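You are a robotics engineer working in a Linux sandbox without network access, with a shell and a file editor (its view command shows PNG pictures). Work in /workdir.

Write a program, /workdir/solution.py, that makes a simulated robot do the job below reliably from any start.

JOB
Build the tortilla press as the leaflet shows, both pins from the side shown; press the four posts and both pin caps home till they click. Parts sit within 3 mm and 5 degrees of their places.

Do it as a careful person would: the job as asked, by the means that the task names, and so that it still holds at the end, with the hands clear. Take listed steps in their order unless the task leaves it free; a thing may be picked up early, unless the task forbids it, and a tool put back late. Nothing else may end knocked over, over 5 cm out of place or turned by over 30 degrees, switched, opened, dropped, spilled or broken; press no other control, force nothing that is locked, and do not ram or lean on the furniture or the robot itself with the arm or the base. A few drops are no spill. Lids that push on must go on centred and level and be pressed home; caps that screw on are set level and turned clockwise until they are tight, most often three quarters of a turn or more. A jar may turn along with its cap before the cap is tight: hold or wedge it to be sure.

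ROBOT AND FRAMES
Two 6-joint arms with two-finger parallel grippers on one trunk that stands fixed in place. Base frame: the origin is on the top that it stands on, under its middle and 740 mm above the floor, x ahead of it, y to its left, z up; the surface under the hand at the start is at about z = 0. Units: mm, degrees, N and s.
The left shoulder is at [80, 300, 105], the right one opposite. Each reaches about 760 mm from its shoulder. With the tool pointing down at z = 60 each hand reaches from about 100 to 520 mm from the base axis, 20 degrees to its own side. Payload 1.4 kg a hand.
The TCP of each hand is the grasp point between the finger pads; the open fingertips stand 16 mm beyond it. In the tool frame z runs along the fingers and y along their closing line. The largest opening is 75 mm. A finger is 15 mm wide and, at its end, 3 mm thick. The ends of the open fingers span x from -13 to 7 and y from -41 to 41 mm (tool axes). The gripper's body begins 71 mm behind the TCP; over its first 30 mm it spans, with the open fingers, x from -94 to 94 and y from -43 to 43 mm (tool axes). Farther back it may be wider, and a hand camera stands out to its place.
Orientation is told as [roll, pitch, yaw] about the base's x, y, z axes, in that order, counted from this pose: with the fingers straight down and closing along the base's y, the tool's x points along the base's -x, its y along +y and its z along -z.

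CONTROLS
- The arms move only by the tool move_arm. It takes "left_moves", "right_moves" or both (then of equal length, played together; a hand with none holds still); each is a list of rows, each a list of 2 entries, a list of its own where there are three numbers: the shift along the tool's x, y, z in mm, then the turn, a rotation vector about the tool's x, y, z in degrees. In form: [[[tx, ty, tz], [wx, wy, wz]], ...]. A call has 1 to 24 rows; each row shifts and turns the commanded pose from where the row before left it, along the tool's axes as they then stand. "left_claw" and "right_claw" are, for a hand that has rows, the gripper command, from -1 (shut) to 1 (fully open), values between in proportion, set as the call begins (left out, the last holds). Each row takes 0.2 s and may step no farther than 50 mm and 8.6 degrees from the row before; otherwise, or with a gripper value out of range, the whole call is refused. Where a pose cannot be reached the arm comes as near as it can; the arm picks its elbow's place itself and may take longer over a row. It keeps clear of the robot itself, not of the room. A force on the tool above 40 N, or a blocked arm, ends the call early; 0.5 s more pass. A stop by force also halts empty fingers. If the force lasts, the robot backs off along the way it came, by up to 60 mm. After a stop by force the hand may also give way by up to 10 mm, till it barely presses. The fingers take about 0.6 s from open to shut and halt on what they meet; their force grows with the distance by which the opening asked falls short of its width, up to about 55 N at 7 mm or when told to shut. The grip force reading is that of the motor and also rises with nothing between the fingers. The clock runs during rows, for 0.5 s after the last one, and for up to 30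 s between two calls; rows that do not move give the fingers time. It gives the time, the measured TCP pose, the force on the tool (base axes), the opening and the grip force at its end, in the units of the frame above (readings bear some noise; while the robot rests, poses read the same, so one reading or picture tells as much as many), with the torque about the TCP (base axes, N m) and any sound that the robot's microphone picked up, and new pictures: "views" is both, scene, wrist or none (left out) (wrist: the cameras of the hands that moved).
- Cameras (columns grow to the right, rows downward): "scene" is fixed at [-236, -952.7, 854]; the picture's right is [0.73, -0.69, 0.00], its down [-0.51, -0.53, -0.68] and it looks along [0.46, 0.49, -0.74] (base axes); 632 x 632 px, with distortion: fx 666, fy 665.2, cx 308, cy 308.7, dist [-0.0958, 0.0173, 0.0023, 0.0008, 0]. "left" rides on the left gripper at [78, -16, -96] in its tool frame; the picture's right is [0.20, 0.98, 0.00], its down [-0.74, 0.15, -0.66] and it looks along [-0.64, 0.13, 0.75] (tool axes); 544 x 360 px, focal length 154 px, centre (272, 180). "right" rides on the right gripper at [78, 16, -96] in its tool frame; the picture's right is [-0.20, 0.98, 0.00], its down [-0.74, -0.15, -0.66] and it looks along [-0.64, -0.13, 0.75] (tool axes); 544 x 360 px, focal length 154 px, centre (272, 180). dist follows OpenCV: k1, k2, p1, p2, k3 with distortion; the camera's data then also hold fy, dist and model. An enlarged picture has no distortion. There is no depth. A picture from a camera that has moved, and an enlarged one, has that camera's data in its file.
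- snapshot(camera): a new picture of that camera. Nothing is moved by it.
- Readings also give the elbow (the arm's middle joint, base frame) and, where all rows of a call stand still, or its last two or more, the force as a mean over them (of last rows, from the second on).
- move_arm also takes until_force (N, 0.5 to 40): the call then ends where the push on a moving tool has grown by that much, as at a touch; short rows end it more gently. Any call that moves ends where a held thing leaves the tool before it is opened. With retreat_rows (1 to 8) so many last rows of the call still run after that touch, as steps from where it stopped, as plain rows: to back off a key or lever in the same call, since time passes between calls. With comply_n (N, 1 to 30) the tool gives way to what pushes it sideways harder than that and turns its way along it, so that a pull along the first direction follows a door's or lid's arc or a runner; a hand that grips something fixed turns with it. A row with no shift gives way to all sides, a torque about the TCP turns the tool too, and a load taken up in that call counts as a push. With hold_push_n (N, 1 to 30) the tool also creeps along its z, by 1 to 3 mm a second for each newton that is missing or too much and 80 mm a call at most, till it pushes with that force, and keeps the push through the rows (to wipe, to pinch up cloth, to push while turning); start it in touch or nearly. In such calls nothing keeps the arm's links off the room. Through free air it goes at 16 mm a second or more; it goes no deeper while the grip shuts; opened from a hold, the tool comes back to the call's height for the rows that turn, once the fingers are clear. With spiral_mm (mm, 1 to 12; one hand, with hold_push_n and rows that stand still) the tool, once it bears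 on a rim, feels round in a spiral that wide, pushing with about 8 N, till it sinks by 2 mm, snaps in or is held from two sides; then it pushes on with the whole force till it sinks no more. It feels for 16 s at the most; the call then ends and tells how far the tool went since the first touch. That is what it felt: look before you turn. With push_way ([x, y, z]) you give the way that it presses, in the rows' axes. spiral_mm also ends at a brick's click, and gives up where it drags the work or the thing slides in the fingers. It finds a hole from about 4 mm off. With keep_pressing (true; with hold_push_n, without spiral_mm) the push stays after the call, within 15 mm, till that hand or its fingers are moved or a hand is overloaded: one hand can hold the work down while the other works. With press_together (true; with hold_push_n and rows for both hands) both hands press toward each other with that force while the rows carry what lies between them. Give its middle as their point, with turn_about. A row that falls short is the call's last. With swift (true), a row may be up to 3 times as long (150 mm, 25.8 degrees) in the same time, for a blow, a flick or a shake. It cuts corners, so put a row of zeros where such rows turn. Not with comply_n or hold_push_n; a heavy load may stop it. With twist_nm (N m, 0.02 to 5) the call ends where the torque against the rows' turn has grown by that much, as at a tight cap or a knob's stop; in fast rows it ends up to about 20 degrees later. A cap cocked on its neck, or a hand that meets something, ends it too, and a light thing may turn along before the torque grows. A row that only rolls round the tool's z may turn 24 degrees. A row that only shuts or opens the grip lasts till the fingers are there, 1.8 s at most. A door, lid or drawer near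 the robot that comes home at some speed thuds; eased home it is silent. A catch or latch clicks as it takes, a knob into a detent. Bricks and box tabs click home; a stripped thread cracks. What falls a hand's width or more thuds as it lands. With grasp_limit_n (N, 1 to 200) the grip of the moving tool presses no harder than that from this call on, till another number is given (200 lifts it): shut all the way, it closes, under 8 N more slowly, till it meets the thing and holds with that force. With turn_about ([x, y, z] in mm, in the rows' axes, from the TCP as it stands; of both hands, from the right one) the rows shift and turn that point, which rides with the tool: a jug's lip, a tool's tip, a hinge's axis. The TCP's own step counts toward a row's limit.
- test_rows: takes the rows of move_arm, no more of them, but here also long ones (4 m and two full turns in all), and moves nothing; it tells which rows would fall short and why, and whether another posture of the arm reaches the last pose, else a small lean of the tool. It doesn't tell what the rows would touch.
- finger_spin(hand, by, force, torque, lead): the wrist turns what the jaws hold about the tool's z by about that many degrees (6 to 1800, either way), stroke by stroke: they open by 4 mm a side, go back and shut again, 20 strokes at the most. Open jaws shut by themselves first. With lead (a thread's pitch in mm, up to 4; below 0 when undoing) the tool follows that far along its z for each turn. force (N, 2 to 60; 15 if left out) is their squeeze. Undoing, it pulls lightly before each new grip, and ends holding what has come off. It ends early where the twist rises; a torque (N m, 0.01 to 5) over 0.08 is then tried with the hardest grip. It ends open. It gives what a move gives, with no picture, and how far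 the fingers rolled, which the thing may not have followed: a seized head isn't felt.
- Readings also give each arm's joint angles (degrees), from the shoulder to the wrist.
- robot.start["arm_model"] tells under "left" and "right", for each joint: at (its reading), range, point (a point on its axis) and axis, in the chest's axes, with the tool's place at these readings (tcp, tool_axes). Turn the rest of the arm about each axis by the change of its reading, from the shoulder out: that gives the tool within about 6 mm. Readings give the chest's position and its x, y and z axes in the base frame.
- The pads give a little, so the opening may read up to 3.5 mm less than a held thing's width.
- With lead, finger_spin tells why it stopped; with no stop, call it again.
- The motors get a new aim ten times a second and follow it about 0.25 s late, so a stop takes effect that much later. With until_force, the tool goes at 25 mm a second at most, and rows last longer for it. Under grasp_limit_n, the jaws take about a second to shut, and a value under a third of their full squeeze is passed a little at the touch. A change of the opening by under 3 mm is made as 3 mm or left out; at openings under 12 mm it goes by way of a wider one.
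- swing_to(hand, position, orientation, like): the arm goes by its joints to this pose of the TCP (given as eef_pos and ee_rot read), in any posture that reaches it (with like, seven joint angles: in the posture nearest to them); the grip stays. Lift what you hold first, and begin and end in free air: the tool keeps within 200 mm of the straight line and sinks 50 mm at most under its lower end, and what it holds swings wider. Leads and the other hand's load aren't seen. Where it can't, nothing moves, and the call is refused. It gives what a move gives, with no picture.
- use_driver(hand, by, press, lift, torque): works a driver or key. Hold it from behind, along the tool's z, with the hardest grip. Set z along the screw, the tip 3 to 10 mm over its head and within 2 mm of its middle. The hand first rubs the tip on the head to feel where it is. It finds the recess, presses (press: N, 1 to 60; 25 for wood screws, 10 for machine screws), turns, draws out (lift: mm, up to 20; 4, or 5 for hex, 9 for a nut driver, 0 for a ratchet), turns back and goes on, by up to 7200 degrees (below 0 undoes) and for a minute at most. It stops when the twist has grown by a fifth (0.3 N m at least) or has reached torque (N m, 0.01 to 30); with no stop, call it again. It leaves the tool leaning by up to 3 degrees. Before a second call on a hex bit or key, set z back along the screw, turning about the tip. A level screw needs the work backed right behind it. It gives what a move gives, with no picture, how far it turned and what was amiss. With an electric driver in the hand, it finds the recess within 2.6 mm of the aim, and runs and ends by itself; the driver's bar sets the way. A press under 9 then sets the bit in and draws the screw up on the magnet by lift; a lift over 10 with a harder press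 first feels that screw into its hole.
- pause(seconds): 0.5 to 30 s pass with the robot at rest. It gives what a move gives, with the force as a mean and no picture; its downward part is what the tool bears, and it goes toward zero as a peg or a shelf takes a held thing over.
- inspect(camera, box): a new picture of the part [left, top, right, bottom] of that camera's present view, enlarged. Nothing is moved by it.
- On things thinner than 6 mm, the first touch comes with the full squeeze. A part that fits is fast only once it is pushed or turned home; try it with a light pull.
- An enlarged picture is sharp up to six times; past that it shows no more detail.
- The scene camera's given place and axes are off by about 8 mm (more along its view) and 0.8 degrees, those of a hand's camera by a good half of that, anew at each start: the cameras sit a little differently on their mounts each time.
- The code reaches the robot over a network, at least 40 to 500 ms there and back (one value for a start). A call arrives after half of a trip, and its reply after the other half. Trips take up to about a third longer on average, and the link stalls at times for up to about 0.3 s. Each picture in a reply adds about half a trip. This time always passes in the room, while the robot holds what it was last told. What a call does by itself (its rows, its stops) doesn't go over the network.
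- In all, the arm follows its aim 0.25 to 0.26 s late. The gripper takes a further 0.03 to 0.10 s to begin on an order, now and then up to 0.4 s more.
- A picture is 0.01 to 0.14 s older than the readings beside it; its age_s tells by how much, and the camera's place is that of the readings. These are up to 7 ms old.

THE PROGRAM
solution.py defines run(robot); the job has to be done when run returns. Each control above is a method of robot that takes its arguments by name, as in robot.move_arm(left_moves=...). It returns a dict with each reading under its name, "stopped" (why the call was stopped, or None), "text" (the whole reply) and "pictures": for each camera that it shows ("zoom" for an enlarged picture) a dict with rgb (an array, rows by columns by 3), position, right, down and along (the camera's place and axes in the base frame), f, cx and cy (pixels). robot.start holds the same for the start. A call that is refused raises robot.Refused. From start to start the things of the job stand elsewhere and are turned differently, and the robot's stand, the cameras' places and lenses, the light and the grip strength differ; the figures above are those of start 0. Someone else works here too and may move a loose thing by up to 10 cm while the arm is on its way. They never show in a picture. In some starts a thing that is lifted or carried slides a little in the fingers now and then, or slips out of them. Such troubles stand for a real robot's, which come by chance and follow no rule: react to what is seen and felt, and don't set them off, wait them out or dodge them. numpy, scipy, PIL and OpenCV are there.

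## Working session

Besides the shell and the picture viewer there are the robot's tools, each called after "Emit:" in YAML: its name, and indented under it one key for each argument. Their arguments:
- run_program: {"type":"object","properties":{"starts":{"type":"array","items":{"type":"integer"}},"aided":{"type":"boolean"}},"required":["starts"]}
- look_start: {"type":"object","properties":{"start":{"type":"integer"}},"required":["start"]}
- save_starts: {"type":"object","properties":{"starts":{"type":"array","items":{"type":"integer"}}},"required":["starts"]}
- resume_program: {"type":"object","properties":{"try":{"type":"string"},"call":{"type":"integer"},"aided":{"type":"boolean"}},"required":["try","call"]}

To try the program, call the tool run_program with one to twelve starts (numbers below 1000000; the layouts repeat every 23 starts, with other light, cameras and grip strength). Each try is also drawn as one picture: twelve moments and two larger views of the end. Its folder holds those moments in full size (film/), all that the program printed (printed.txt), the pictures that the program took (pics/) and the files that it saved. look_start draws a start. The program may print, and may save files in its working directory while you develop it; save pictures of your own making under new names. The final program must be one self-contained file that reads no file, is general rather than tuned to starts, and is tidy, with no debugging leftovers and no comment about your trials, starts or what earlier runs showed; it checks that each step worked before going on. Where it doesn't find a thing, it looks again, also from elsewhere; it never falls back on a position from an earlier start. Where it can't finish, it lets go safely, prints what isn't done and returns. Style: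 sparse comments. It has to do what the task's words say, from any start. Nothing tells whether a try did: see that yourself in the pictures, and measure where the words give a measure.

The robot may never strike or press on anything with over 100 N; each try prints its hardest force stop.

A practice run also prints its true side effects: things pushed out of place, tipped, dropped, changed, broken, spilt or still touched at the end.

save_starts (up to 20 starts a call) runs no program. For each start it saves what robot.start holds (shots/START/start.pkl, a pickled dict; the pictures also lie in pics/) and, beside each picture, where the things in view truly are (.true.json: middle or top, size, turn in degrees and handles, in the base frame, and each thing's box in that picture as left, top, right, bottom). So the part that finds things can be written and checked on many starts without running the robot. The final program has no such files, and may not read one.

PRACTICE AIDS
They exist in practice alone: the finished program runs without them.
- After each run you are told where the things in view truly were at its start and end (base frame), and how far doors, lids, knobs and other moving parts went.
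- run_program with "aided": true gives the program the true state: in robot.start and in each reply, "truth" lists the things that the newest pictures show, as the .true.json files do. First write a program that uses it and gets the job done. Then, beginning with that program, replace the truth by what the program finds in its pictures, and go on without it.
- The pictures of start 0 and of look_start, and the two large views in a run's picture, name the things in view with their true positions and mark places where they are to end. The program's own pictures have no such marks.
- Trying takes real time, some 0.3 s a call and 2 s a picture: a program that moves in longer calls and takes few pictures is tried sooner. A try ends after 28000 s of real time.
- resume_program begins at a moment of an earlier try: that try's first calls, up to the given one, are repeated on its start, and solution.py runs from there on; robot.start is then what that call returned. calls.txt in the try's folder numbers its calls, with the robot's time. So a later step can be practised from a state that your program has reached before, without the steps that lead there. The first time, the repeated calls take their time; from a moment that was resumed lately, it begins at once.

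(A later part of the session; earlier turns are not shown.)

```bash
cd /workdir; ls; wc -l src/*.py dev/*.py; ls runs | tail -20
```

```text
dev
pics
runs
shots
solution.py
src
start0
    63 src/a_geom.py
    49 src/b_kin.py
   229 src/c_shapes.py
   220 src/d_vision.py
   184 src/e_arm.py
   277 src/f_cell.py
   127 src/h_plan.py
   124 src/i_job.py
    26 dev/c.py
    21 dev/cal1.py
    19 dev/cal2.py
    51 dev/cal3.py
    41 dev/dims.py
   136 dev/hooks.py
    12 dev/lay2.py
    10 dev/m1.py
    25 dev/m2.py
    12 dev/ov.py
    26 dev/p1.py
    26 dev/p2.py
    12 dev/p3.py
    30 dev/p4.py
    25 dev/p5.py
    43 dev/p6.py
    27 dev/pl.py
    47 dev/probe_base.py
    10 dev/ps.py
     3 dev/sub.py
    26 dev/t1.py
    20 dev/t2.py
    64 dev/t3.py
    44 dev/t4.py
    26 dev/t5.py
    56 dev/t6.py
  2111 total
002_start1
004_start11
005_start11
005_start20
006_start22
007_start13
008_start14
008_start21
009_start13
010_start13
011_start13
012_start13
013_start13
014_start13
014_start9
015_start13
```

```bash
cd /workdir; cat src/a_geom.py src/b_kin.py src/c_shapes.py
```

```text
from collections import namedtuple
from functools import lru_cache

import cv2
import numpy as np
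from scipy.spatial import ConvexHull
from scipy.spatial.transform import Rotation

X, Y, Z = np.eye(3)
DOWN = np.diag([-1.0, 1.0, -1.0])


def unit(v):
    v = np.asarray(v, float)
    return v / max(np.linalg.norm(v), 1e-12)


def rot(vec_deg):
    return cv2.Rodrigues(np.radians(np.asarray(vec_deg, float)))[0]


def rotvec(R):
    return Rotation.from_matrix(R).as_rotvec(degrees=True)


def pose(R=None, p=(0, 0, 0)):
    T = np.eye(4)
    if R is not None:
        T[:3, :3] = R
    T[:3, 3] = p
    return T


def shift(x=0.0, y=0.0, z=0.0):
    return pose(None, (x, y, z))


def inv(T):
    return pose(T[:3, :3].T, -T[:3, :3].T @ T[:3, 3])


def apply(T, P):
    return np.asarray(P, float) @ T[:3, :3].T + T[:3, 3]


def flat(x, y, yaw, z=0.0):
    return pose(rot(Z * yaw), (x, y, z))


def heading(v):
    return np.degrees(np.arctan2(v[1], v[0]))


def wrap(a):
    return (a + 180.0) % 360.0 - 180.0


def apart(A, B):
    return np.linalg.norm(A[:3, 3] - B[:3, 3]), np.linalg.norm(rotvec(A[:3, :3].T @ B[:3, :3]))


def between(A, B, s):
    return pose(A[:3, :3] @ rot(s * rotvec(A[:3, :3].T @ B[:3, :3])), A[:3, 3] + s * (B[:3, 3] - A[:3, 3]))


class Chain:
    """Closed-form kinematics; joints are swing, shoulder, elbow, pitch, side tilt and roll."""
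    LOW = np.array([-140.0, -70.0, 24.0, -87.0, -72.0, -117.0])
    HIGH = np.array([140.0, 115.0, 165.0, 87.0, 72.0, 117.0])

    def __init__(self, model, chest):
        P = np.array(model["point"]) + chest
        at, axes = model["at"], np.array(model["tool_axes"]).T
        self.foot = np.array([P[0, 0], P[0, 1], P[1, 2]])
        self.out = np.linalg.norm(P[1, :2] - P[0, :2])
        self.upper, self.fore = np.linalg.norm(P[3] - P[1]), np.linalg.norm(P[4] - P[3])
        self.bend = at[3] - np.degrees(np.arccos(unit(P[3] - P[1]) @ unit(P[4] - P[3])))
        roll = unit(model["axis"][6])
        wrist = P[6] + roll * ((P[5] - P[6]) @ roll)
        self.link = np.linalg.norm(wrist - P[4])
        self.wrist = axes.T @ (wrist - np.array(model["tcp"]) - chest)

    def joints(self, T):
        """Takes one pose or many; one that is too far gives an elbow below its range."""
        w = T[..., :3, :3] @ self.wrist + T[..., :3, 3] - self.foot
        swing = np.arctan2(w[..., 1], w[..., 0])
        cos, sin = np.cos(swing)[..., None], np.sin(swing)[..., None]
        radial, across, up = cos * T[..., 0, :3] + sin * T[..., 1, :3], cos * T[..., 1, :3] - sin * T[..., 0, :3], T[..., 2, :3]
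        pitch = np.arctan2(-radial[..., 2], -up[..., 2]) + np.pi
        r = np.hypot(w[..., 0], w[..., 1]) - self.out - self.link * np.sin(pitch)
        h = w[..., 2] - self.link * np.cos(pitch)
        c = (r * r + h * h - self.upper ** 2 - self.fore ** 2) / (2 * self.upper * self.fore)
        elbow = np.where(c < 1, np.arccos(np.clip(c, -1, 1)), 1 - c)
        shoulder = np.arctan2(r, h) - np.arctan2(self.fore * np.sin(elbow), self.upper + self.fore * np.cos(elbow))
        level = radial * np.cos(pitch)[..., None] - up * np.sin(pitch)[..., None]
        tilt, roll = np.arcsin(np.clip(across[..., 2], -1, 1)), np.arctan2(-level[..., 1], level[..., 0])
        q = np.degrees(np.stack([swing, shoulder, elbow, pitch - shoulder - elbow, tilt, roll], -1))
        return q + [0, 0, self.bend, -self.bend, 0, 0]

    def slack(self, q):
        return np.minimum(q - self.LOW, self.HIGH - q).min(-1)

    def bones(self, q):
        swing, a, b, c = np.radians([q[0], q[1], q[1] + q[2] - self.bend, q[1] + q[2] + q[3]])
        radial = np.array([np.cos(swing), np.sin(swing), 0])
        steps = [self.foot + radial * self.out]
        steps += [n * (radial * np.sin(t) + Z * np.cos(t)) for n, t in ((self.upper, a), (self.fore, b), (self.link, c))]
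        return np.cumsum(steps, axis=0)

    def tool(self, q):
        R = rot(Z * q[0]) @ rot(Y * (q[1] + q[2] + q[3])) @ rot(-X * q[4]) @ rot(Z * q[5])
        return pose(R, self.bones(q)[3] - R @ self.wrist)


class Shape:
    """Edges to be seen, and convex solids that hide things and stand in the way."""
    STEP = 0.7

    def __init__(self):
        self.edges = np.zeros((0, 13))
        self.solids, self.rods = [], []

    def add(self, P, D, n1, n2, weight):
        parts = [np.broadcast_to(v, P.shape) for v in (P, D, n1, n2)]
        self.edges = np.vstack([self.edges, np.hstack(parts + [np.full((len(P), 1), weight)])])

    def line(self, a, b, n1, n2, weight=1.0):
        a, b = np.array(a, float), np.array(b, float)
        s = np.arange(0.4, np.linalg.norm(b - a) - 0.3, self.STEP)
        if weight:
            self.add(a + np.outer(s, unit(b - a)), unit(b - a), n1, n2, weight)
        return self

    def patch(self, x, y, z, length, width, weight=1.0):
        C = [(x + a * length / 2, y + b * width / 2, z) for a, b in ((1, 1), (-1, 1), (-1, -1), (1, -1))]
        for i in range(4):
            self.line(C[i - 1], C[i], Z, Z, weight)
        return self

    def ring(self, centre, normal, radius, rim=False, weight=1.0):
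        radial = spokes(normal, int(2 * np.pi * radius / self.STEP))
        self.add(centre + radius * radial, np.cross(normal, radial), normal, radial if rim else normal, weight)
        return self

    def solid(self, corners):
        self.solids.append(Solid(corners))
        return self

    def box(self, lo, hi, under=0.0):
        ends = np.array([lo, hi], float)
        for k in range(3):
            i, j = (k + 1) % 3, (k + 2) % 3
            for si in (0, 1):
                for sj in (0, 1):
                    ab = ends.copy()
                    ab[:, i], ab[:, j] = ends[si, i], ends[sj, j]
                    n1, n2 = np.eye(3)[i] * (2 * si - 1), np.eye(3)[j] * (2 * sj - 1)
                    self.line(ab[0], ab[1], n1, n2, under if n1[2] + n2[2] < 0 else 1.0)
        return self.solid(corners_of(lo, hi))

    def rod(self, a, b, ra, rb=None):
        a, b, rb = np.array(a, float), np.array(b, float), rb or ra
        self.rods.append((a, b, ra, rb))
        radial = spokes(unit(b - a), 12)
        return self.solid(np.vstack([a + ra * radial, b + rb * radial]))

    def joined(self, other, T):
        s, e = Shape(), other.edges
        turned = [e[:, k:k + 3] @ T[:3, :3].T for k in (3, 6, 9)]
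        s.edges = np.vstack([self.edges, np.hstack([apply(T, e[:, :3])] + turned + [e[:, 12:]])])
        s.solids = self.solids + [Solid(apply(T, b.corners)) for b in other.solids]
        s.rods = self.rods + [(apply(T, a), apply(T, b), ra, rb) for a, b, ra, rb in other.rods]
        return s

    def corners(self):
        return np.vstack([s.corners for s in self.solids])

    def outline(self, eye):
        e = self.edges
        ray = eye - e[:, :3]
        ray /= np.linalg.norm(ray, axis=1, keepdims=True)
        f1, f2 = (ray * e[:, 6:9]).sum(1), (ray * e[:, 9:12]).sum(1)
        drawn = (e[:, 6:9] == e[:, 9:12]).all(1)
        keep = np.maximum(f1, f2) > np.where(drawn, 0.2, 0.0)
        weight = e[:, 12] * np.where(~drawn & (np.minimum(f1, f2) > 0), 0.6, 1.0)
        P, D, W = [e[keep, :3]], [e[keep, 3:6]], [weight[keep]]
        for a, b, ra, rb in self.rods:
            axis, length = unit(b - a), np.linalg.norm(b - a)
            along = (eye - a) @ axis
            off = eye - a - along * axis
            c = (ra + (rb - ra) * along / length) / max(np.linalg.norm(off), 1e-6)
            s = np.arange(0.3, length, self.STEP)[:, None] / length
            for side in (-1, 1) if abs(c) < 0.95 else ():
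                n = c * unit(off) + side * np.sqrt(1 - c * c) * np.cross(axis, unit(off))
                p, q = a + ra * n, b + rb * n
                P.append(p + s * (q - p))
                D.append(np.tile(unit(q - p), (len(s), 1)))
                W.append(np.ones(len(s)))
        return np.vstack(P), np.vstack(D), np.concatenate(W)


class Solid:
    def __init__(self, corners):
        self.corners = np.array(corners, float)
        planes = np.unique(ConvexHull(self.corners).equations.round(4), axis=0)
        self.normals, self.offsets = planes[:, :3], planes[:, 3]
        self.centre = self.corners.mean(0)
        self.radius = np.linalg.norm(self.corners - self.centre, axis=1).max()

    def distance(self, P):
        return (P @ self.normals.T + self.offsets).max(-1)

    def hides(self, eye, P, margin):
        a = eye @ self.normals.T + self.offsets - margin
        slope = P @ self.normals.T + self.offsets - margin - a
        t = -a / np.where(np.abs(slope) < 1e-9, 1e-9, slope)
        enter, leave = np.where(slope <= -1e-9, t, 0).max(1), np.where(slope > -1e-9, t, 1).min(1)
        return np.maximum(enter, 0) < np.minimum(leave, 1)


def corners_of(lo, hi):
    return np.array([(x, y, z) for x in (lo[0], hi[0]) for y in (lo[1], hi[1]) for z in (lo[2], hi[2])], float)


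def spokes(axis, n):
    u = unit(np.cross(axis, Z if abs(axis[2]) < 0.9 else X))
    t = np.arange(n)[:, None] * 2 * np.pi / n
    return np.cos(t) * u + np.sin(t) * np.cross(axis, u)


# Every part has the axes that it has in the built press: x from the red marks to the hinge, z up.
DECK, SOCKET_DEPTH, POST_Y = 26.0, 15.0, 23.7
HINGE_X, FULCRUM_X = 100.0, -104.0
BORE = 4.6


def base_shape():
    s = Shape().box((-130, -81.7, 0), (130, 81.7, DECK))
    for side in (-1, 1):
        s.patch(HINGE_X, side * POST_Y, DECK, 24.8, 16.8, 2.0)
        s.patch(FULCRUM_X, side * POST_Y, DECK, 32.8, 16.8, 2.0)
        s.patch(-107, side * 58, DECK + 0.5, 26, 32, 2.0)
    return s


def post_shape(width, height):
    w = width / 2
    s = Shape().box((-w, -8, 1.5), (w, 8, height), under=0.4)
    foot = corners_of((1.5 - w, -6.5, 0), (w - 1.5, 6.5, 0))[[0, 2, 6, 4]]
    for i in range(4):
        s.line(foot[i - 1], foot[i], -Z, unit(unit(foot[i - 1] + foot[i]) - Z))
    for side in (-1, 1):
        s.ring(np.array([0, 8 * side, height - 15]), side * Y, BORE, weight=2.0)
    return s.solid(np.vstack([foot, corners_of((-w, -8, 1.5), (w, 8, 1.5))[::2]]))


def lid_shape():
    s = Shape().box((-86, -79.8, 0), (86, 79.8, 17)).box((-70, -15, 17), (112, 15, 42))
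    for side in (-1, 1):
        s.ring(np.array([HINGE_X, 15 * side, 30]), side * Y, BORE, weight=2.0)
    return s


def lever_shape():
    s = Shape().box((-116, -15, 0), (145, 15, 24))
    for side in (-1, 1):
        s.ring(np.array([FULCRUM_X, 15 * side, 12]), side * Y, BORE, weight=2.0)
    return s.solid(np.vstack([(130, 0, z) + 15 * spokes(Z, 10) for z in (24, 49)]))


def pin_shape():
    s = Shape().rod(-8 * Y, 7.6 * Y, 8.9).rod(7.6 * Y, 79 * Y, 4).rod(79 * Y, 84 * Y, 4, 1.5)
    return s.ring(-8 * Y, -Y, 8.8, True).ring(7.6 * Y, Y, 8.8, True).ring(84 * Y, Y, 1.5, True)


def cap_shape():
    s, radial = Shape().rod(-9 * Y, 7.6 * Y, 8.85).rod(7.6 * Y, 9 * Y, 8.85, 7.45), spokes(Y, 80)
    s.add(7.6 * Y + 8.85 * radial, np.cross(Y, radial), (radial + Y) / 2 ** 0.5, radial, 0.7)
    return s.ring(-9 * Y, -Y, 8.85, True).ring(9 * Y, Y, 7.45, True).ring(-9 * Y, -Y, 5.35, weight=0.5)


def rack_shape():
    s = Shape().box((-65, -55, 0), (65, 55, 20))
    for side in (-1, 1):
        s.patch(35, 30 * side, 20, 33.8, 17.8).patch(-35, 30 * side, 20, 25.8, 17.8)
    return s


def board_shape():
    return Shape().box((-85, -62, 0), (85, 62, 8))


def crate_shape():
    return Shape().box((-173.5, -104, 0), (173.5, 104, 40))


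def jar_shape():
    return Shape().rod(4 * Z, 82 * Z, 28).ring(82 * Z, Z, 27, True)


def leaflet_shape():
    C = np.array([(-96, -210, 1), (-96, 210, 1), (96, 210, 265), (96, -210, 265)], float)
    s, front = Shape(), unit((-264, 0, 192))
    for i in range(4):
        s.line(C[i - 1], C[i], front, front)
    return s.solid(np.vstack([C, C * (1, 1, 0)]))


def beam(a, b, radius):
    radial = radius * spokes(unit(np.subtract(b, a)), 8)
    return np.vstack([a + radial, b + radial])


@lru_cache(maxsize=None)
def finger_shape(side):
    s, m, out = Shape(), np.array([1.0, side, 1.0]), side * Y
    back = m * [(5.5, 3, 15.7), (6.3, 7.2, -11.5), (7, 18.7, -40)]
    s.line(back[0], back[1], X, out).line(back[1], back[2], X, out).line(m * (5.5, 0, 15.7), back[0], X, Z, 4.0)
    s.line(m * (4, 0, 16), m * (-5.5, 0, 16), Z, -out, 2.0).line(m * (-5.5, 0, 16), m * (-34, 0.5, -20), unit(Z - X), -out)
    tip = [(6, 0, 16), (-6.5, 0, 16), (6, 3, 16), (-6.5, 3, 16)]
    knee = [(6.5, 0.5, -11.5), (-31, 0.5, -11.5), (6.5, 7.2, -11.5), (-31, 7.2, -11.5)]
    heel = [(8, 1, -44), (8, 21, -44), (-72, 1, -42), (-72, 20, -42)]
    return s.solid(m * (tip + knee)).solid(m * (knee + heel)).solid(m * corners_of((-92, 0, -60), (8, 24, -44)))


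def gripper_shape(gap):
    s = Shape().joined(finger_shape(1), shift(0, gap / 2)).joined(finger_shape(-1), shift(0, -gap / 2))
    return s.solid(corners_of((-94, -43, -76), (4, 43, -56))).solid(beam((-44, 0, -76), (-44, 0, -195), 32))


@lru_cache(maxsize=None)
def gripper_balls(gap, camera_y):
    """The gripper as balls (x, y, z, radius); those of the fingertips come first."""
    rows = []
    for z, back, thick in ((16, -6.5, 3), (9, -13, 4), (1, -20, 5.3), (-11, -31, 7.2), (-22, -45, 12), (-33, -60, 16), (-45, -92, 22), (-58, -92, 24)):
        for x in np.linspace(back, 6.5, int(np.ceil((6.5 - back) / 11)) + 1):
            rows += [(x, side * (gap / 2 + y), z, 0) for side in (-1, 1) for y in (0, thick)]
    rows += [(x, y, -68, 11) for x in np.linspace(-83, -7, 5) for y in np.linspace(-33, 33, 5)]
    rows += [(-44, 0, z, 31) for z in range(-90, -181, -22)] + [(-82, 0, -90, 18)]
    rows += [(x, camera_y * x / 78, -103, 7) for x in range(0, 70, 12)] + [(78, camera_y, -96, 18)]
    return np.array(rows, float)
```

```bash
cd /workdir; cat src/d_vision.py
```

```text
class Thing:
    def __init__(self, name="", shape=None, T=None):
        self.name, self.shape, self.T, self.covariance = name, shape, T, None


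class View:
    """A picture, taken by a camera that sits at mount on its carrier."""
    BINS, GAMMA = 12, 1.8
    TONES = np.float32([[0.33, 1.4, 0], [0.34, -1.4, 1.4], [0.33, 0, -1.4]])

    def __init__(self, picture, carrier, mount, screens=()):
        self.rgb, self.f = picture["rgb"], picture["f"]
        self.centre = np.array([picture["cx"], picture["cy"]]) - 0.5
        self.size = np.array(self.rgb.shape[1::-1])
        self.carrier, self.mount, self.screens = carrier, mount, list(screens)
        light = cv2.GaussianBlur((self.rgb.astype(np.float32) + 25) ** self.GAMMA, (0, 0), 0.8)
        self.slopes = [cv2.Scharr(light, cv2.CV_32F, *d, scale=1 / 32 / self.GAMMA) for d in ((1, 0), (0, 1))]
        self.light = light
        self.gx, self.gy = (g / light @ self.TONES for g in self.slopes)
        self.grain = max(0.006, 2.2 * float(np.median(np.linalg.norm(self.gx[::3, ::3], axis=2))))
        self.distances = None

    @property
    def T(self):
        return self.carrier.T @ self.mount

    def pixels(self, C):
        return self.f * C[..., :2] / np.maximum(C[..., 2:], 1.0) + self.centre

    def project(self, P):
        return self.pixels(apply(inv(self.T), P))

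    def inside(self, uv, border=2):
        return ((uv >= border) & (uv <= self.size - 1 - border)).all(-1)

    def hidden(self, P, own=None):
        out, eye = np.zeros(len(P), bool), self.T[:3, 3]
        for thing, margin in [(t, m) for t, m in self.screens if t is not own] + [(own, -0.1)] * (own is not None):
            back = inv(thing.T)
            e, Q = apply(back, eye), apply(back, P)
            rays = (Q - e) / np.linalg.norm(Q - e, axis=1, keepdims=True)
            for solid in thing.shape.solids:
                c = solid.centre - e
                near = ~out & (c @ c - np.maximum(rays @ c, 0) ** 2 < (solid.radius + 2 * abs(margin)) ** 2)
                if near.any() and solid.distance(e) > margin + 12:
                    out[near] = solid.hides(e, Q[near], margin)
        return out

    def samples(self, thing, spacing=4.0):
        """Points, directions and weights of the thing's edges that show."""
        rel = inv(self.T) @ thing.T
        P, D, W = thing.shape.outline(inv(rel)[:3, 3])
        C = apply(rel, P)
        uv = self.pixels(C)
        step = np.linalg.norm(self.pixels(apply(rel, P + Shape.STEP * D)) - uv, axis=1)
        step = np.where(self.inside(uv, 3) & (C[:, 2] > 20), step, 0)
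        keep = np.flatnonzero(np.diff(np.cumsum(step) // spacing, prepend=0))
        keep = keep[~self.hidden(apply(thing.T, P[keep]), thing)]
        return P[keep], D[keep], W[keep]

    def edge_distances(self):
        """For each direction, how far every pixel is from an edge that runs that way."""
        if self.distances is None:
            xx, yy, xy = ((a * b).sum(2) for a, b in ((self.gx, self.gx), (self.gy, self.gy), (self.gx, self.gy)))
            size = np.sqrt(np.hypot(xx - yy, 2 * xy)) * 20 / self.grain
            angle = 0.5 * np.arctan2(cv2.blur(2 * xy, (3, 3)), cv2.blur(xx - yy, (3, 3)))
            edge = cv2.Canny(np.int16(size * np.cos(angle)), np.int16(size * np.sin(angle)), 35, 70, L2gradient=True) > 0
            turn = angle * self.BINS / np.pi + self.BINS / 2
            masks = (edge & (np.abs((turn - k + self.BINS / 2) % self.BINS - self.BINS / 2) < 1.15) for k in range(self.BINS))
            self.distances = np.stack([cv2.distanceTransform(np.uint8(~m), cv2.DIST_L2, 3) for m in masks]).clip(0, 999)
        return self.distances

    def agreement(self, samples, poses, tolerance):
        """How well the sampled edges meet the picture's, for each of many poses."""
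        P, D, W = samples
        rel = np.float32(inv(self.T) @ poses)
        turn = rel[:, :3, :3].transpose(0, 2, 1)
        C = np.float32(P) @ turn + rel[:, None, :3, 3]
        uv = self.pixels(C)
        d = self.pixels(C + np.float32(D) @ turn) - uv
        k = np.rint(np.arctan2(d[..., 1], d[..., 0]) * self.BINS / np.pi).astype(int) % self.BINS
        at = np.clip(np.rint(uv), 0, self.size - 1).astype(int)
        gap = self.edge_distances()[k, at[..., 1], at[..., 0]]
        return np.where(self.inside(uv), 1 / (1 + (gap / tolerance) ** 2), 0.25) @ W / W.sum()

    def crossings(self, uv, normal, reach):
        """Offsets and strengths of the edges met along each normal."""
        s = np.arange(-reach - 1, reach + 2, dtype=np.float32)
        tangent = normal[:, ::-1] * (-1, 1)
        lines = [np.float32(uv[:, None] + s[:, None] * normal[:, None] + k * tangent[:, None]) for k in (-1.5, 0, 1.5)]
        gx, gy, light = (sum(cv2.remap(m, at, None, cv2.INTER_LINEAR, None, cv2.BORDER_REPLICATE) for at in lines) for m in (*self.slopes, self.light))
        across, along = (gx * d[:, :1, None] + gy * d[:, 1:, None] for d in np.float32([normal, tangent]))
        g, contrast, skew = (np.linalg.norm(v @ self.TONES, axis=2) for v in (across, across / light, along / light))
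        a, b, c = g[:, :-2], g[:, 1:-1], g[:, 2:]
        clean = np.maximum(contrast - 1.5 * skew - 0.3 * self.grain, 0)[:, 1:-1] * ((b > a) & (b >= c))
        offset = s[1:-1] + np.clip((c - a) / np.maximum(4 * b - 2 * a - 2 * c, 1e-9), -0.5, 0.5)
        return offset, clean ** 2 / (clean ** 2 + 0.035 * clean + self.grain ** 2)


def nudges(V):
    T = np.tile(np.eye(4), (len(V), 1, 1))
    T[:, :3, :3], T[:, :3, 3] = Rotation.from_rotvec(V[:, 3:], degrees=True).as_matrix(), V[:, :3]
    return T


def nudge(v):
    return pose(rot(v[3:]), v[:3])


def twist(T):
    return np.concatenate([T[:3, 3], rotvec(T[:3, :3])])


def adjoint(T):
    A = np.zeros((6, 6))
    A[:3, :3] = A[3:, 3:] = T[:3, :3]
    A[:3, 3:] = np.radians(np.cross(T[:3, 3], T[:3, :3].T).T)
    return A


def search(view, thing, spreads, count=1500):
    """The best pose of the thing within the spreads, each a frame and six deviations in it."""
    samples = view.samples(thing)
    if len(samples[0]) < 8:
        return thing.T
    samples = [a[::1 + len(a) // 110] for a in samples]
    rng = np.random.default_rng(0)

    def poses(U):
        T = thing.T
        for i, (F, sigma) in enumerate(spreads):
            T = F @ nudges(U[:, 6 * i:6 * i + 6] @ root_of(sigma).T) @ inv(F) @ T
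        return T

    U = rng.normal(size=(2 * count, 6 * len(spreads)))
    moved = [view.project(apply(T, samples[0])) - view.project(apply(thing.T, samples[0])) for T in poses(U[:20])]
    scatter = np.median(np.linalg.norm(moved, axis=2))
    U *= rng.uniform(0.2, 1.4, (len(U), 1))
    for scale in (0.4, 0.25, 0.14, 0.08, 0.04):
        score = view.agreement(samples, poses(U), max(1.5, 0.5 * scale * scatter)) - 0.004 * (U ** 2).sum(1)
        best = U[np.argsort(-score)[:30]]
        U = np.vstack([best, np.repeat(best, count // 30, 0) + scale * rng.normal(size=(count // 30 * 30, U.shape[1]))])
    return poses(best[:1])[0]


def root_of(sigma):
    return np.diag(np.asarray(sigma, float)) if np.ndim(sigma) == 1 else sigma


class Tie:
    """Holds b where it now is on a (None: in the room), within six deviations in the frame F."""

    def __init__(self, a, b, F, sigma):
        self.a, self.b, self.stiffness = a or Thing(T=np.eye(4)), b, np.linalg.inv(root_of(sigma))
        self.on_a, self.on_b = inv(self.a.T) @ F, inv(b.T) @ F

    def strain(self):
        return self.stiffness @ twist(inv(self.a.T @ self.on_a) @ self.b.T @ self.on_b)

    def rows(self):
        a, b = (self.stiffness @ adjoint(inv(F)) for F in (self.on_a, self.on_b))
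        return -self.strain(), [(self.a, -a), (self.b, b)]


def edge_rows(view, thing, samples, width):
    P, D, W = samples
    rel = inv(view.T) @ thing.T
    C = apply(rel, P)
    depth = np.maximum(C[:, 2], 10)
    uv = view.pixels(C)
    d = view.pixels(apply(rel, P + 0.1 * D)) - uv
    normal = d[:, ::-1] * (1, -1) / np.maximum(np.linalg.norm(d, axis=1, keepdims=True), 1e-9)
    width = np.hypot(width, 0.18 * view.f / depth)
    offset, strength = view.crossings(uv, normal, int(2.5 * np.median(width)) + 1)
    like = strength * np.exp(-0.5 * (offset / width[:, None]) ** 2)
    pick = like.argmax(1)[:, None]
    miss, like = np.take_along_axis(offset, pick, 1)[:, 0], like.max(1)
    trust = like / (like + 0.08)
    G = np.column_stack([normal, -(normal * C[:, :2]).sum(1) / depth]) * (view.f / depth)[:, None] @ rel[:3, :3]
    scale = np.sqrt(W * trust * (0.3 + like)) / (2 * width)
    J = np.hstack([G, np.radians(np.cross(P, G))]) * scale[:, None]
    return miss * scale, [(thing, J), (view.carrier, -J @ adjoint(inv(thing.T) @ view.carrier.T))], trust * 1.08, miss


def fit(sights, free, ties, width=6.0):
    """Moves the free things till their edges meet the pictures'; gives each sight's share and count of edges met."""
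    index = {id(t): 6 * i for i, t in enumerate(free)}
    widths = np.geomspace(width, 0.8, max(2, int(np.log2(width / 0.8) * 1.3) + 1))
    for stage, w in enumerate(widths):
        if stage % 2 == 0 or w == widths[-1]:
            samples = [view.samples(thing) for view, thing in sights]
        for _ in range(3):
            blocks, quality = [tie.rows() for tie in ties], []
            for (view, thing), s in zip(sights, samples):
                quality.append((0.0, 0))
                if len(s[0]) >= 4:
                    r, terms, trust, _ = edge_rows(view, thing, s, w)
                    blocks.append((r, terms))
                    quality[-1] = (float(trust @ s[2] / s[2].sum()), int(trust.sum()))
            H, g = 1e-4 * np.eye(6 * len(free)), np.zeros(6 * len(free))
            for r, terms in blocks:
                J = np.zeros((len(r), len(g)))
                for t, part in terms:
                    if id(t) in index:
                        J[:, index[id(t)]:index[id(t)] + 6] += part
                H += J.T @ J
                g += J.T @ r
            for t, v in zip(free, np.linalg.solve(H, g).reshape(-1, 6)):
                t.T = t.T @ nudge(v)
    covariance = np.linalg.inv(H)
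    for i, t in enumerate(free):
        t.covariance = covariance[6 * i:6 * i + 6, 6 * i:6 * i + 6]
    return quality


def camera_pose(picture):
    axes = np.column_stack([picture["right"], picture["down"], picture["along"]])
    return pose(Rotation.from_matrix(axes).as_matrix(), picture["position"])
```

```bash
cd /workdir; cat src/e_arm.py
```

```text
class Trouble(Exception):
    """A step went wrong and may be tried again."""


class Arm:
    """Moves a hand in true poses; a filter learns from the pictures how these differ from the readings."""
    LASTING = [1.5, 1.5, 1.5, 2.5, 2.5, 2.5, 10, 10, 3, 0.25, 0.3, 0.7, 0.8]
    PASSING = np.array([0.3, 0.25, 0.3, 0.4, 0.4, 0.4])
    PLAY = np.array([0.12, 0.03, 0.04, 0.1, 0.1, 0.1])
    LIMB_BALLS = 15

    def __init__(self, cell, side):
        start = cell.robot.start
        self.cell, self.side, self.sign = cell, side, 1 if side == "left" else -1
        self.chain = Chain(start["arm_model"][side], np.array(start["chest position"]))
        self.errors = np.zeros(19)
        self.doubt = np.diag(np.concatenate([self.LASTING, self.PASSING]) ** 2)
        self.hand, self.limbs = Thing(side + " hand"), Thing(side + " arm", T=np.eye(4))
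        self.held = self.grip = self.q = self.gap = self.picture_T = None
        self.take_readings(start)
        self.aim = self.read
        self.mount = inv(self.read) @ camera_pose(cell.picture(side))
        self.camera_y = -16 * self.sign

    def take_readings(self, reply):
        R = Rotation.from_euler("xyz", reply[self.side + "_ee_rot"], degrees=True).as_matrix() @ DOWN
        self.read = pose(R, reply[self.side + "_eef_pos"])
        self.force = np.array(reply[self.side + "_force"])
        q, gap = self.chain.joints(self.read), reply[self.side + "_finger_gap"]
        travel = 0 if self.q is None else np.linalg.norm(q - self.q)
        if travel > 0.25:
            keep = np.concatenate([np.ones(13), np.exp(-travel / 120 - (self.PLAY / self.PASSING) ** 2 / 2)])
            self.errors *= keep
            self.doubt *= np.outer(keep, keep)
            self.doubt[13:, 13:] += np.diag((1 - keep[13:] ** 2) * self.PASSING ** 2)
        if self.gap is None or abs(gap - self.gap) > 0.15:
            self.gap, self.hand.shape = gap, gripper_shape(max(gap, 0))
        self.q = q
        self.set_hand(self.true_pose(q, self.errors))

    def set_hand(self, T):
        self.hand.T = T
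        if self.held:
            self.held.T = T @ self.grip

    def joint_errors(self, q, errors):
        lever = np.cumsum((np.sin(np.radians(np.cumsum(q[1:4]) - [0, self.chain.bend, 0])) * [2.6, 2.5, 1.3])[::-1])[::-1]
        sideways = np.sin(np.radians(q[4])) * np.cos(np.radians(q[1:4].sum()))
        return errors[:6] + errors[13:] + np.concatenate([[0], errors[9:13] * [lever[0] - 3, lever[1] - 2, lever[2], sideways], [0]])

    def true_pose(self, q, errors):
        return shift(*errors[6:9]) @ self.chain.tool(q + self.joint_errors(q, errors))

    def joints_for(self, T):
        true = self.chain.joints(shift(*-self.errors[6:9]) @ T)
        return true - self.joint_errors(true - self.errors[:6], self.errors)

    def rough_joints(self, T):
        return self.chain.joints(shift(*-self.errors[6:9]) @ T) - self.errors[:6]

    def sensitivity(self):
        back = inv(self.true_pose(self.q, self.errors))
        return np.column_stack([10 * twist(back @ self.true_pose(self.q, self.errors + 0.1 * d)) for d in np.eye(19)])

    def spread(self):
        J = self.sensitivity()
        return np.linalg.cholesky(J @ self.doubt @ J.T + 1e-4 * np.eye(6))

    def loosen(self, times):
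        self.doubt[13:, 13:] += np.diag((times * self.PASSING) ** 2)

    def learn(self):
        """Takes in the hand's pose as just fitted."""
        J, seen = self.sensitivity(), self.hand.T
        if self.held:
            self.grip = inv(seen) @ self.held.T
        S = J @ self.doubt @ J.T + 1e-4 * np.eye(6)
        K = self.doubt @ J.T @ np.linalg.inv(S)
        for _ in range(2):
            self.errors = self.errors + K @ twist(inv(self.true_pose(self.q, self.errors)) @ seen)
        self.doubt = self.doubt - K @ (S - self.hand.covariance) @ K.T
        self.loosen(0.1)
        self.set_hand(self.true_pose(self.q, self.errors))

    def bones(self, q):
        return self.chain.bones(q + self.errors[:6]) + self.errors[6:9]

    def balls(self, T, gap, q):
        """Gripper and limbs as balls in the room."""
        own, b = gripper_balls(int(round(gap)), self.camera_y), self.bones(q)
        s = np.linspace(0, 1, 8)[1:, None]
        motor = b[3] - 45 * (rot(Z * q[0]) @ rot(Y * q[1:4].sum()))[:, 0]
        centres = np.vstack([apply(T, own[:, :3]), b[0] + s * (b[1] - b[0]), b[1] + s * (b[2] - b[1]), motor])
        return centres, np.concatenate([own[:, 3], [42] * 6, [55, 60, 55], [45] * 5, [40]])

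    def dress(self):
        b, s = self.bones(self.q), Shape()
        motor = self.balls(self.hand.T, self.gap, self.q)[0][-1]
        for corners in (beam(b[0] * (1, 1, 0), b[0] + 30 * Z, 52), beam(b[0], b[1], 44), beam(b[1] - 0.2 * (b[2] - b[1]), b[2], 52),
                        beam(b[2], motor, 42), apply(self.hand.T, beam((-20, 0, -108), (94, self.camera_y, -96), 14))):
            s.solid(corners)
        self.limbs.shape = s

    def rows_to(self, aims):
        rows = []
        for T in aims:
            step = twist(inv(self.aim) @ T)
            rows.append([step[:3].tolist(), step[3:].tolist()])
            self.aim = T
        return rows

    def send(self, aims, gap=None, touching=False, **options):
        """Runs through poses given as they are read."""
        if gap is not None:
            options[self.side + "_claw"] = float(np.clip(gap / 37.5 - 1, -1, 1))
        for i in range(0, len(aims), 24):
            reply = self.cell.move(**{self.side + "_moves": self.rows_to(aims[i:i + 24])}, **options)
            if reply["stopped"]:
                break
        self.keep_track(reply, touching)
        return reply

    def keep_track(self, reply, touching):
        """The commanded pose is not told; in free air the readings scatter about it."""
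        distance, angle = apart(self.aim, self.read)
        if reply["stopped"] or "out of reach" in reply["text"] or not touching and (distance > 3.5 or angle > 1.5):
            self.aim = self.read
        elif not touching:
            self.aim = between(self.aim, self.read, 0.2)

    def aim_for(self, T):
        q = self.joints_for(T)
        if self.chain.slack(q) < -3:
            raise Trouble(f"the {self.side} hand cannot reach its aim")
        return self.chain.tool(q)

    def line_to(self, end, pace):
        distance, angle = apart(self.aim, end)
        return [between(self.aim, end, s) for s in eased(max(distance / pace, angle / 6))]

    def glide(self, T, pace=16, **options):
        return self.send(self.line_to(self.aim_for(T), pace), **options)

    def settle(self, T, pace=16, within=2.5):
        for _ in range(3):
            if self.glide(T, pace)["stopped"]:
                raise Trouble(f"the {self.side} hand was stopped")
            if apart(self.hand.T, T)[0] < within:
                return
        if apart(self.hand.T, T)[0] > 5:
            raise Trouble(f"the {self.side} hand does not get to its aim")

    def wiggle(self, start, way, sides, rows, period=6):
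        """Goes a way from a pose, circling by two sideways offsets that fade at the end."""
        k = np.arange(1, rows + 1)
        size, turn = np.minimum(1, np.minimum(k / 2, (rows - k) / 3)), 2 * np.pi * k / period
        offsets = np.outer(k / rows, way) + np.outer(size * np.sin(turn), sides[0]) + np.outer(size * np.cos(turn), sides[1])
        return self.send([self.aim_for(shift(*d) @ start) for d in offsets], touching=True)

    def follow(self, path, gap=None):
        path = [self.chain.joints(self.aim), *path[1:]]
        dense = np.vstack([np.linspace(a, b, 2 + int(np.abs(b - a).max() / 2)) for a, b in zip(path, path[1:])])
        poses = [self.chain.tool(q) for q in dense]
        pace = 32 if self.held else 44
        effort = [max(*np.divide(apart(A, B), (pace, 7.8)), np.abs(b - a).max() / 12) for A, B, a, b in zip(poses, poses[1:], dense, dense[1:])]
        length = np.concatenate([[0], np.cumsum(np.add(effort, 1e-6))])
        at = length[-1] * eased(length[-1])
        return self.send([self.chain.tool(q) for q in np.column_stack([np.interp(at, length, j) for j in dense.T])], gap)

    def set_gap(self, gap):
        self.send([self.aim] * 2, gap, touching=True)


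def eased(length):
    """Fractions of a way that is so many full steps long, starting and ending gently."""
    n = 1
    while True:
        k = np.arange(n)
        steps = np.minimum(1, np.minimum(0.5 * (k + 1), 0.3 * (n - k)))
        if steps.sum() >= length:
            return np.cumsum(steps) / steps.sum()
        n += 1
```

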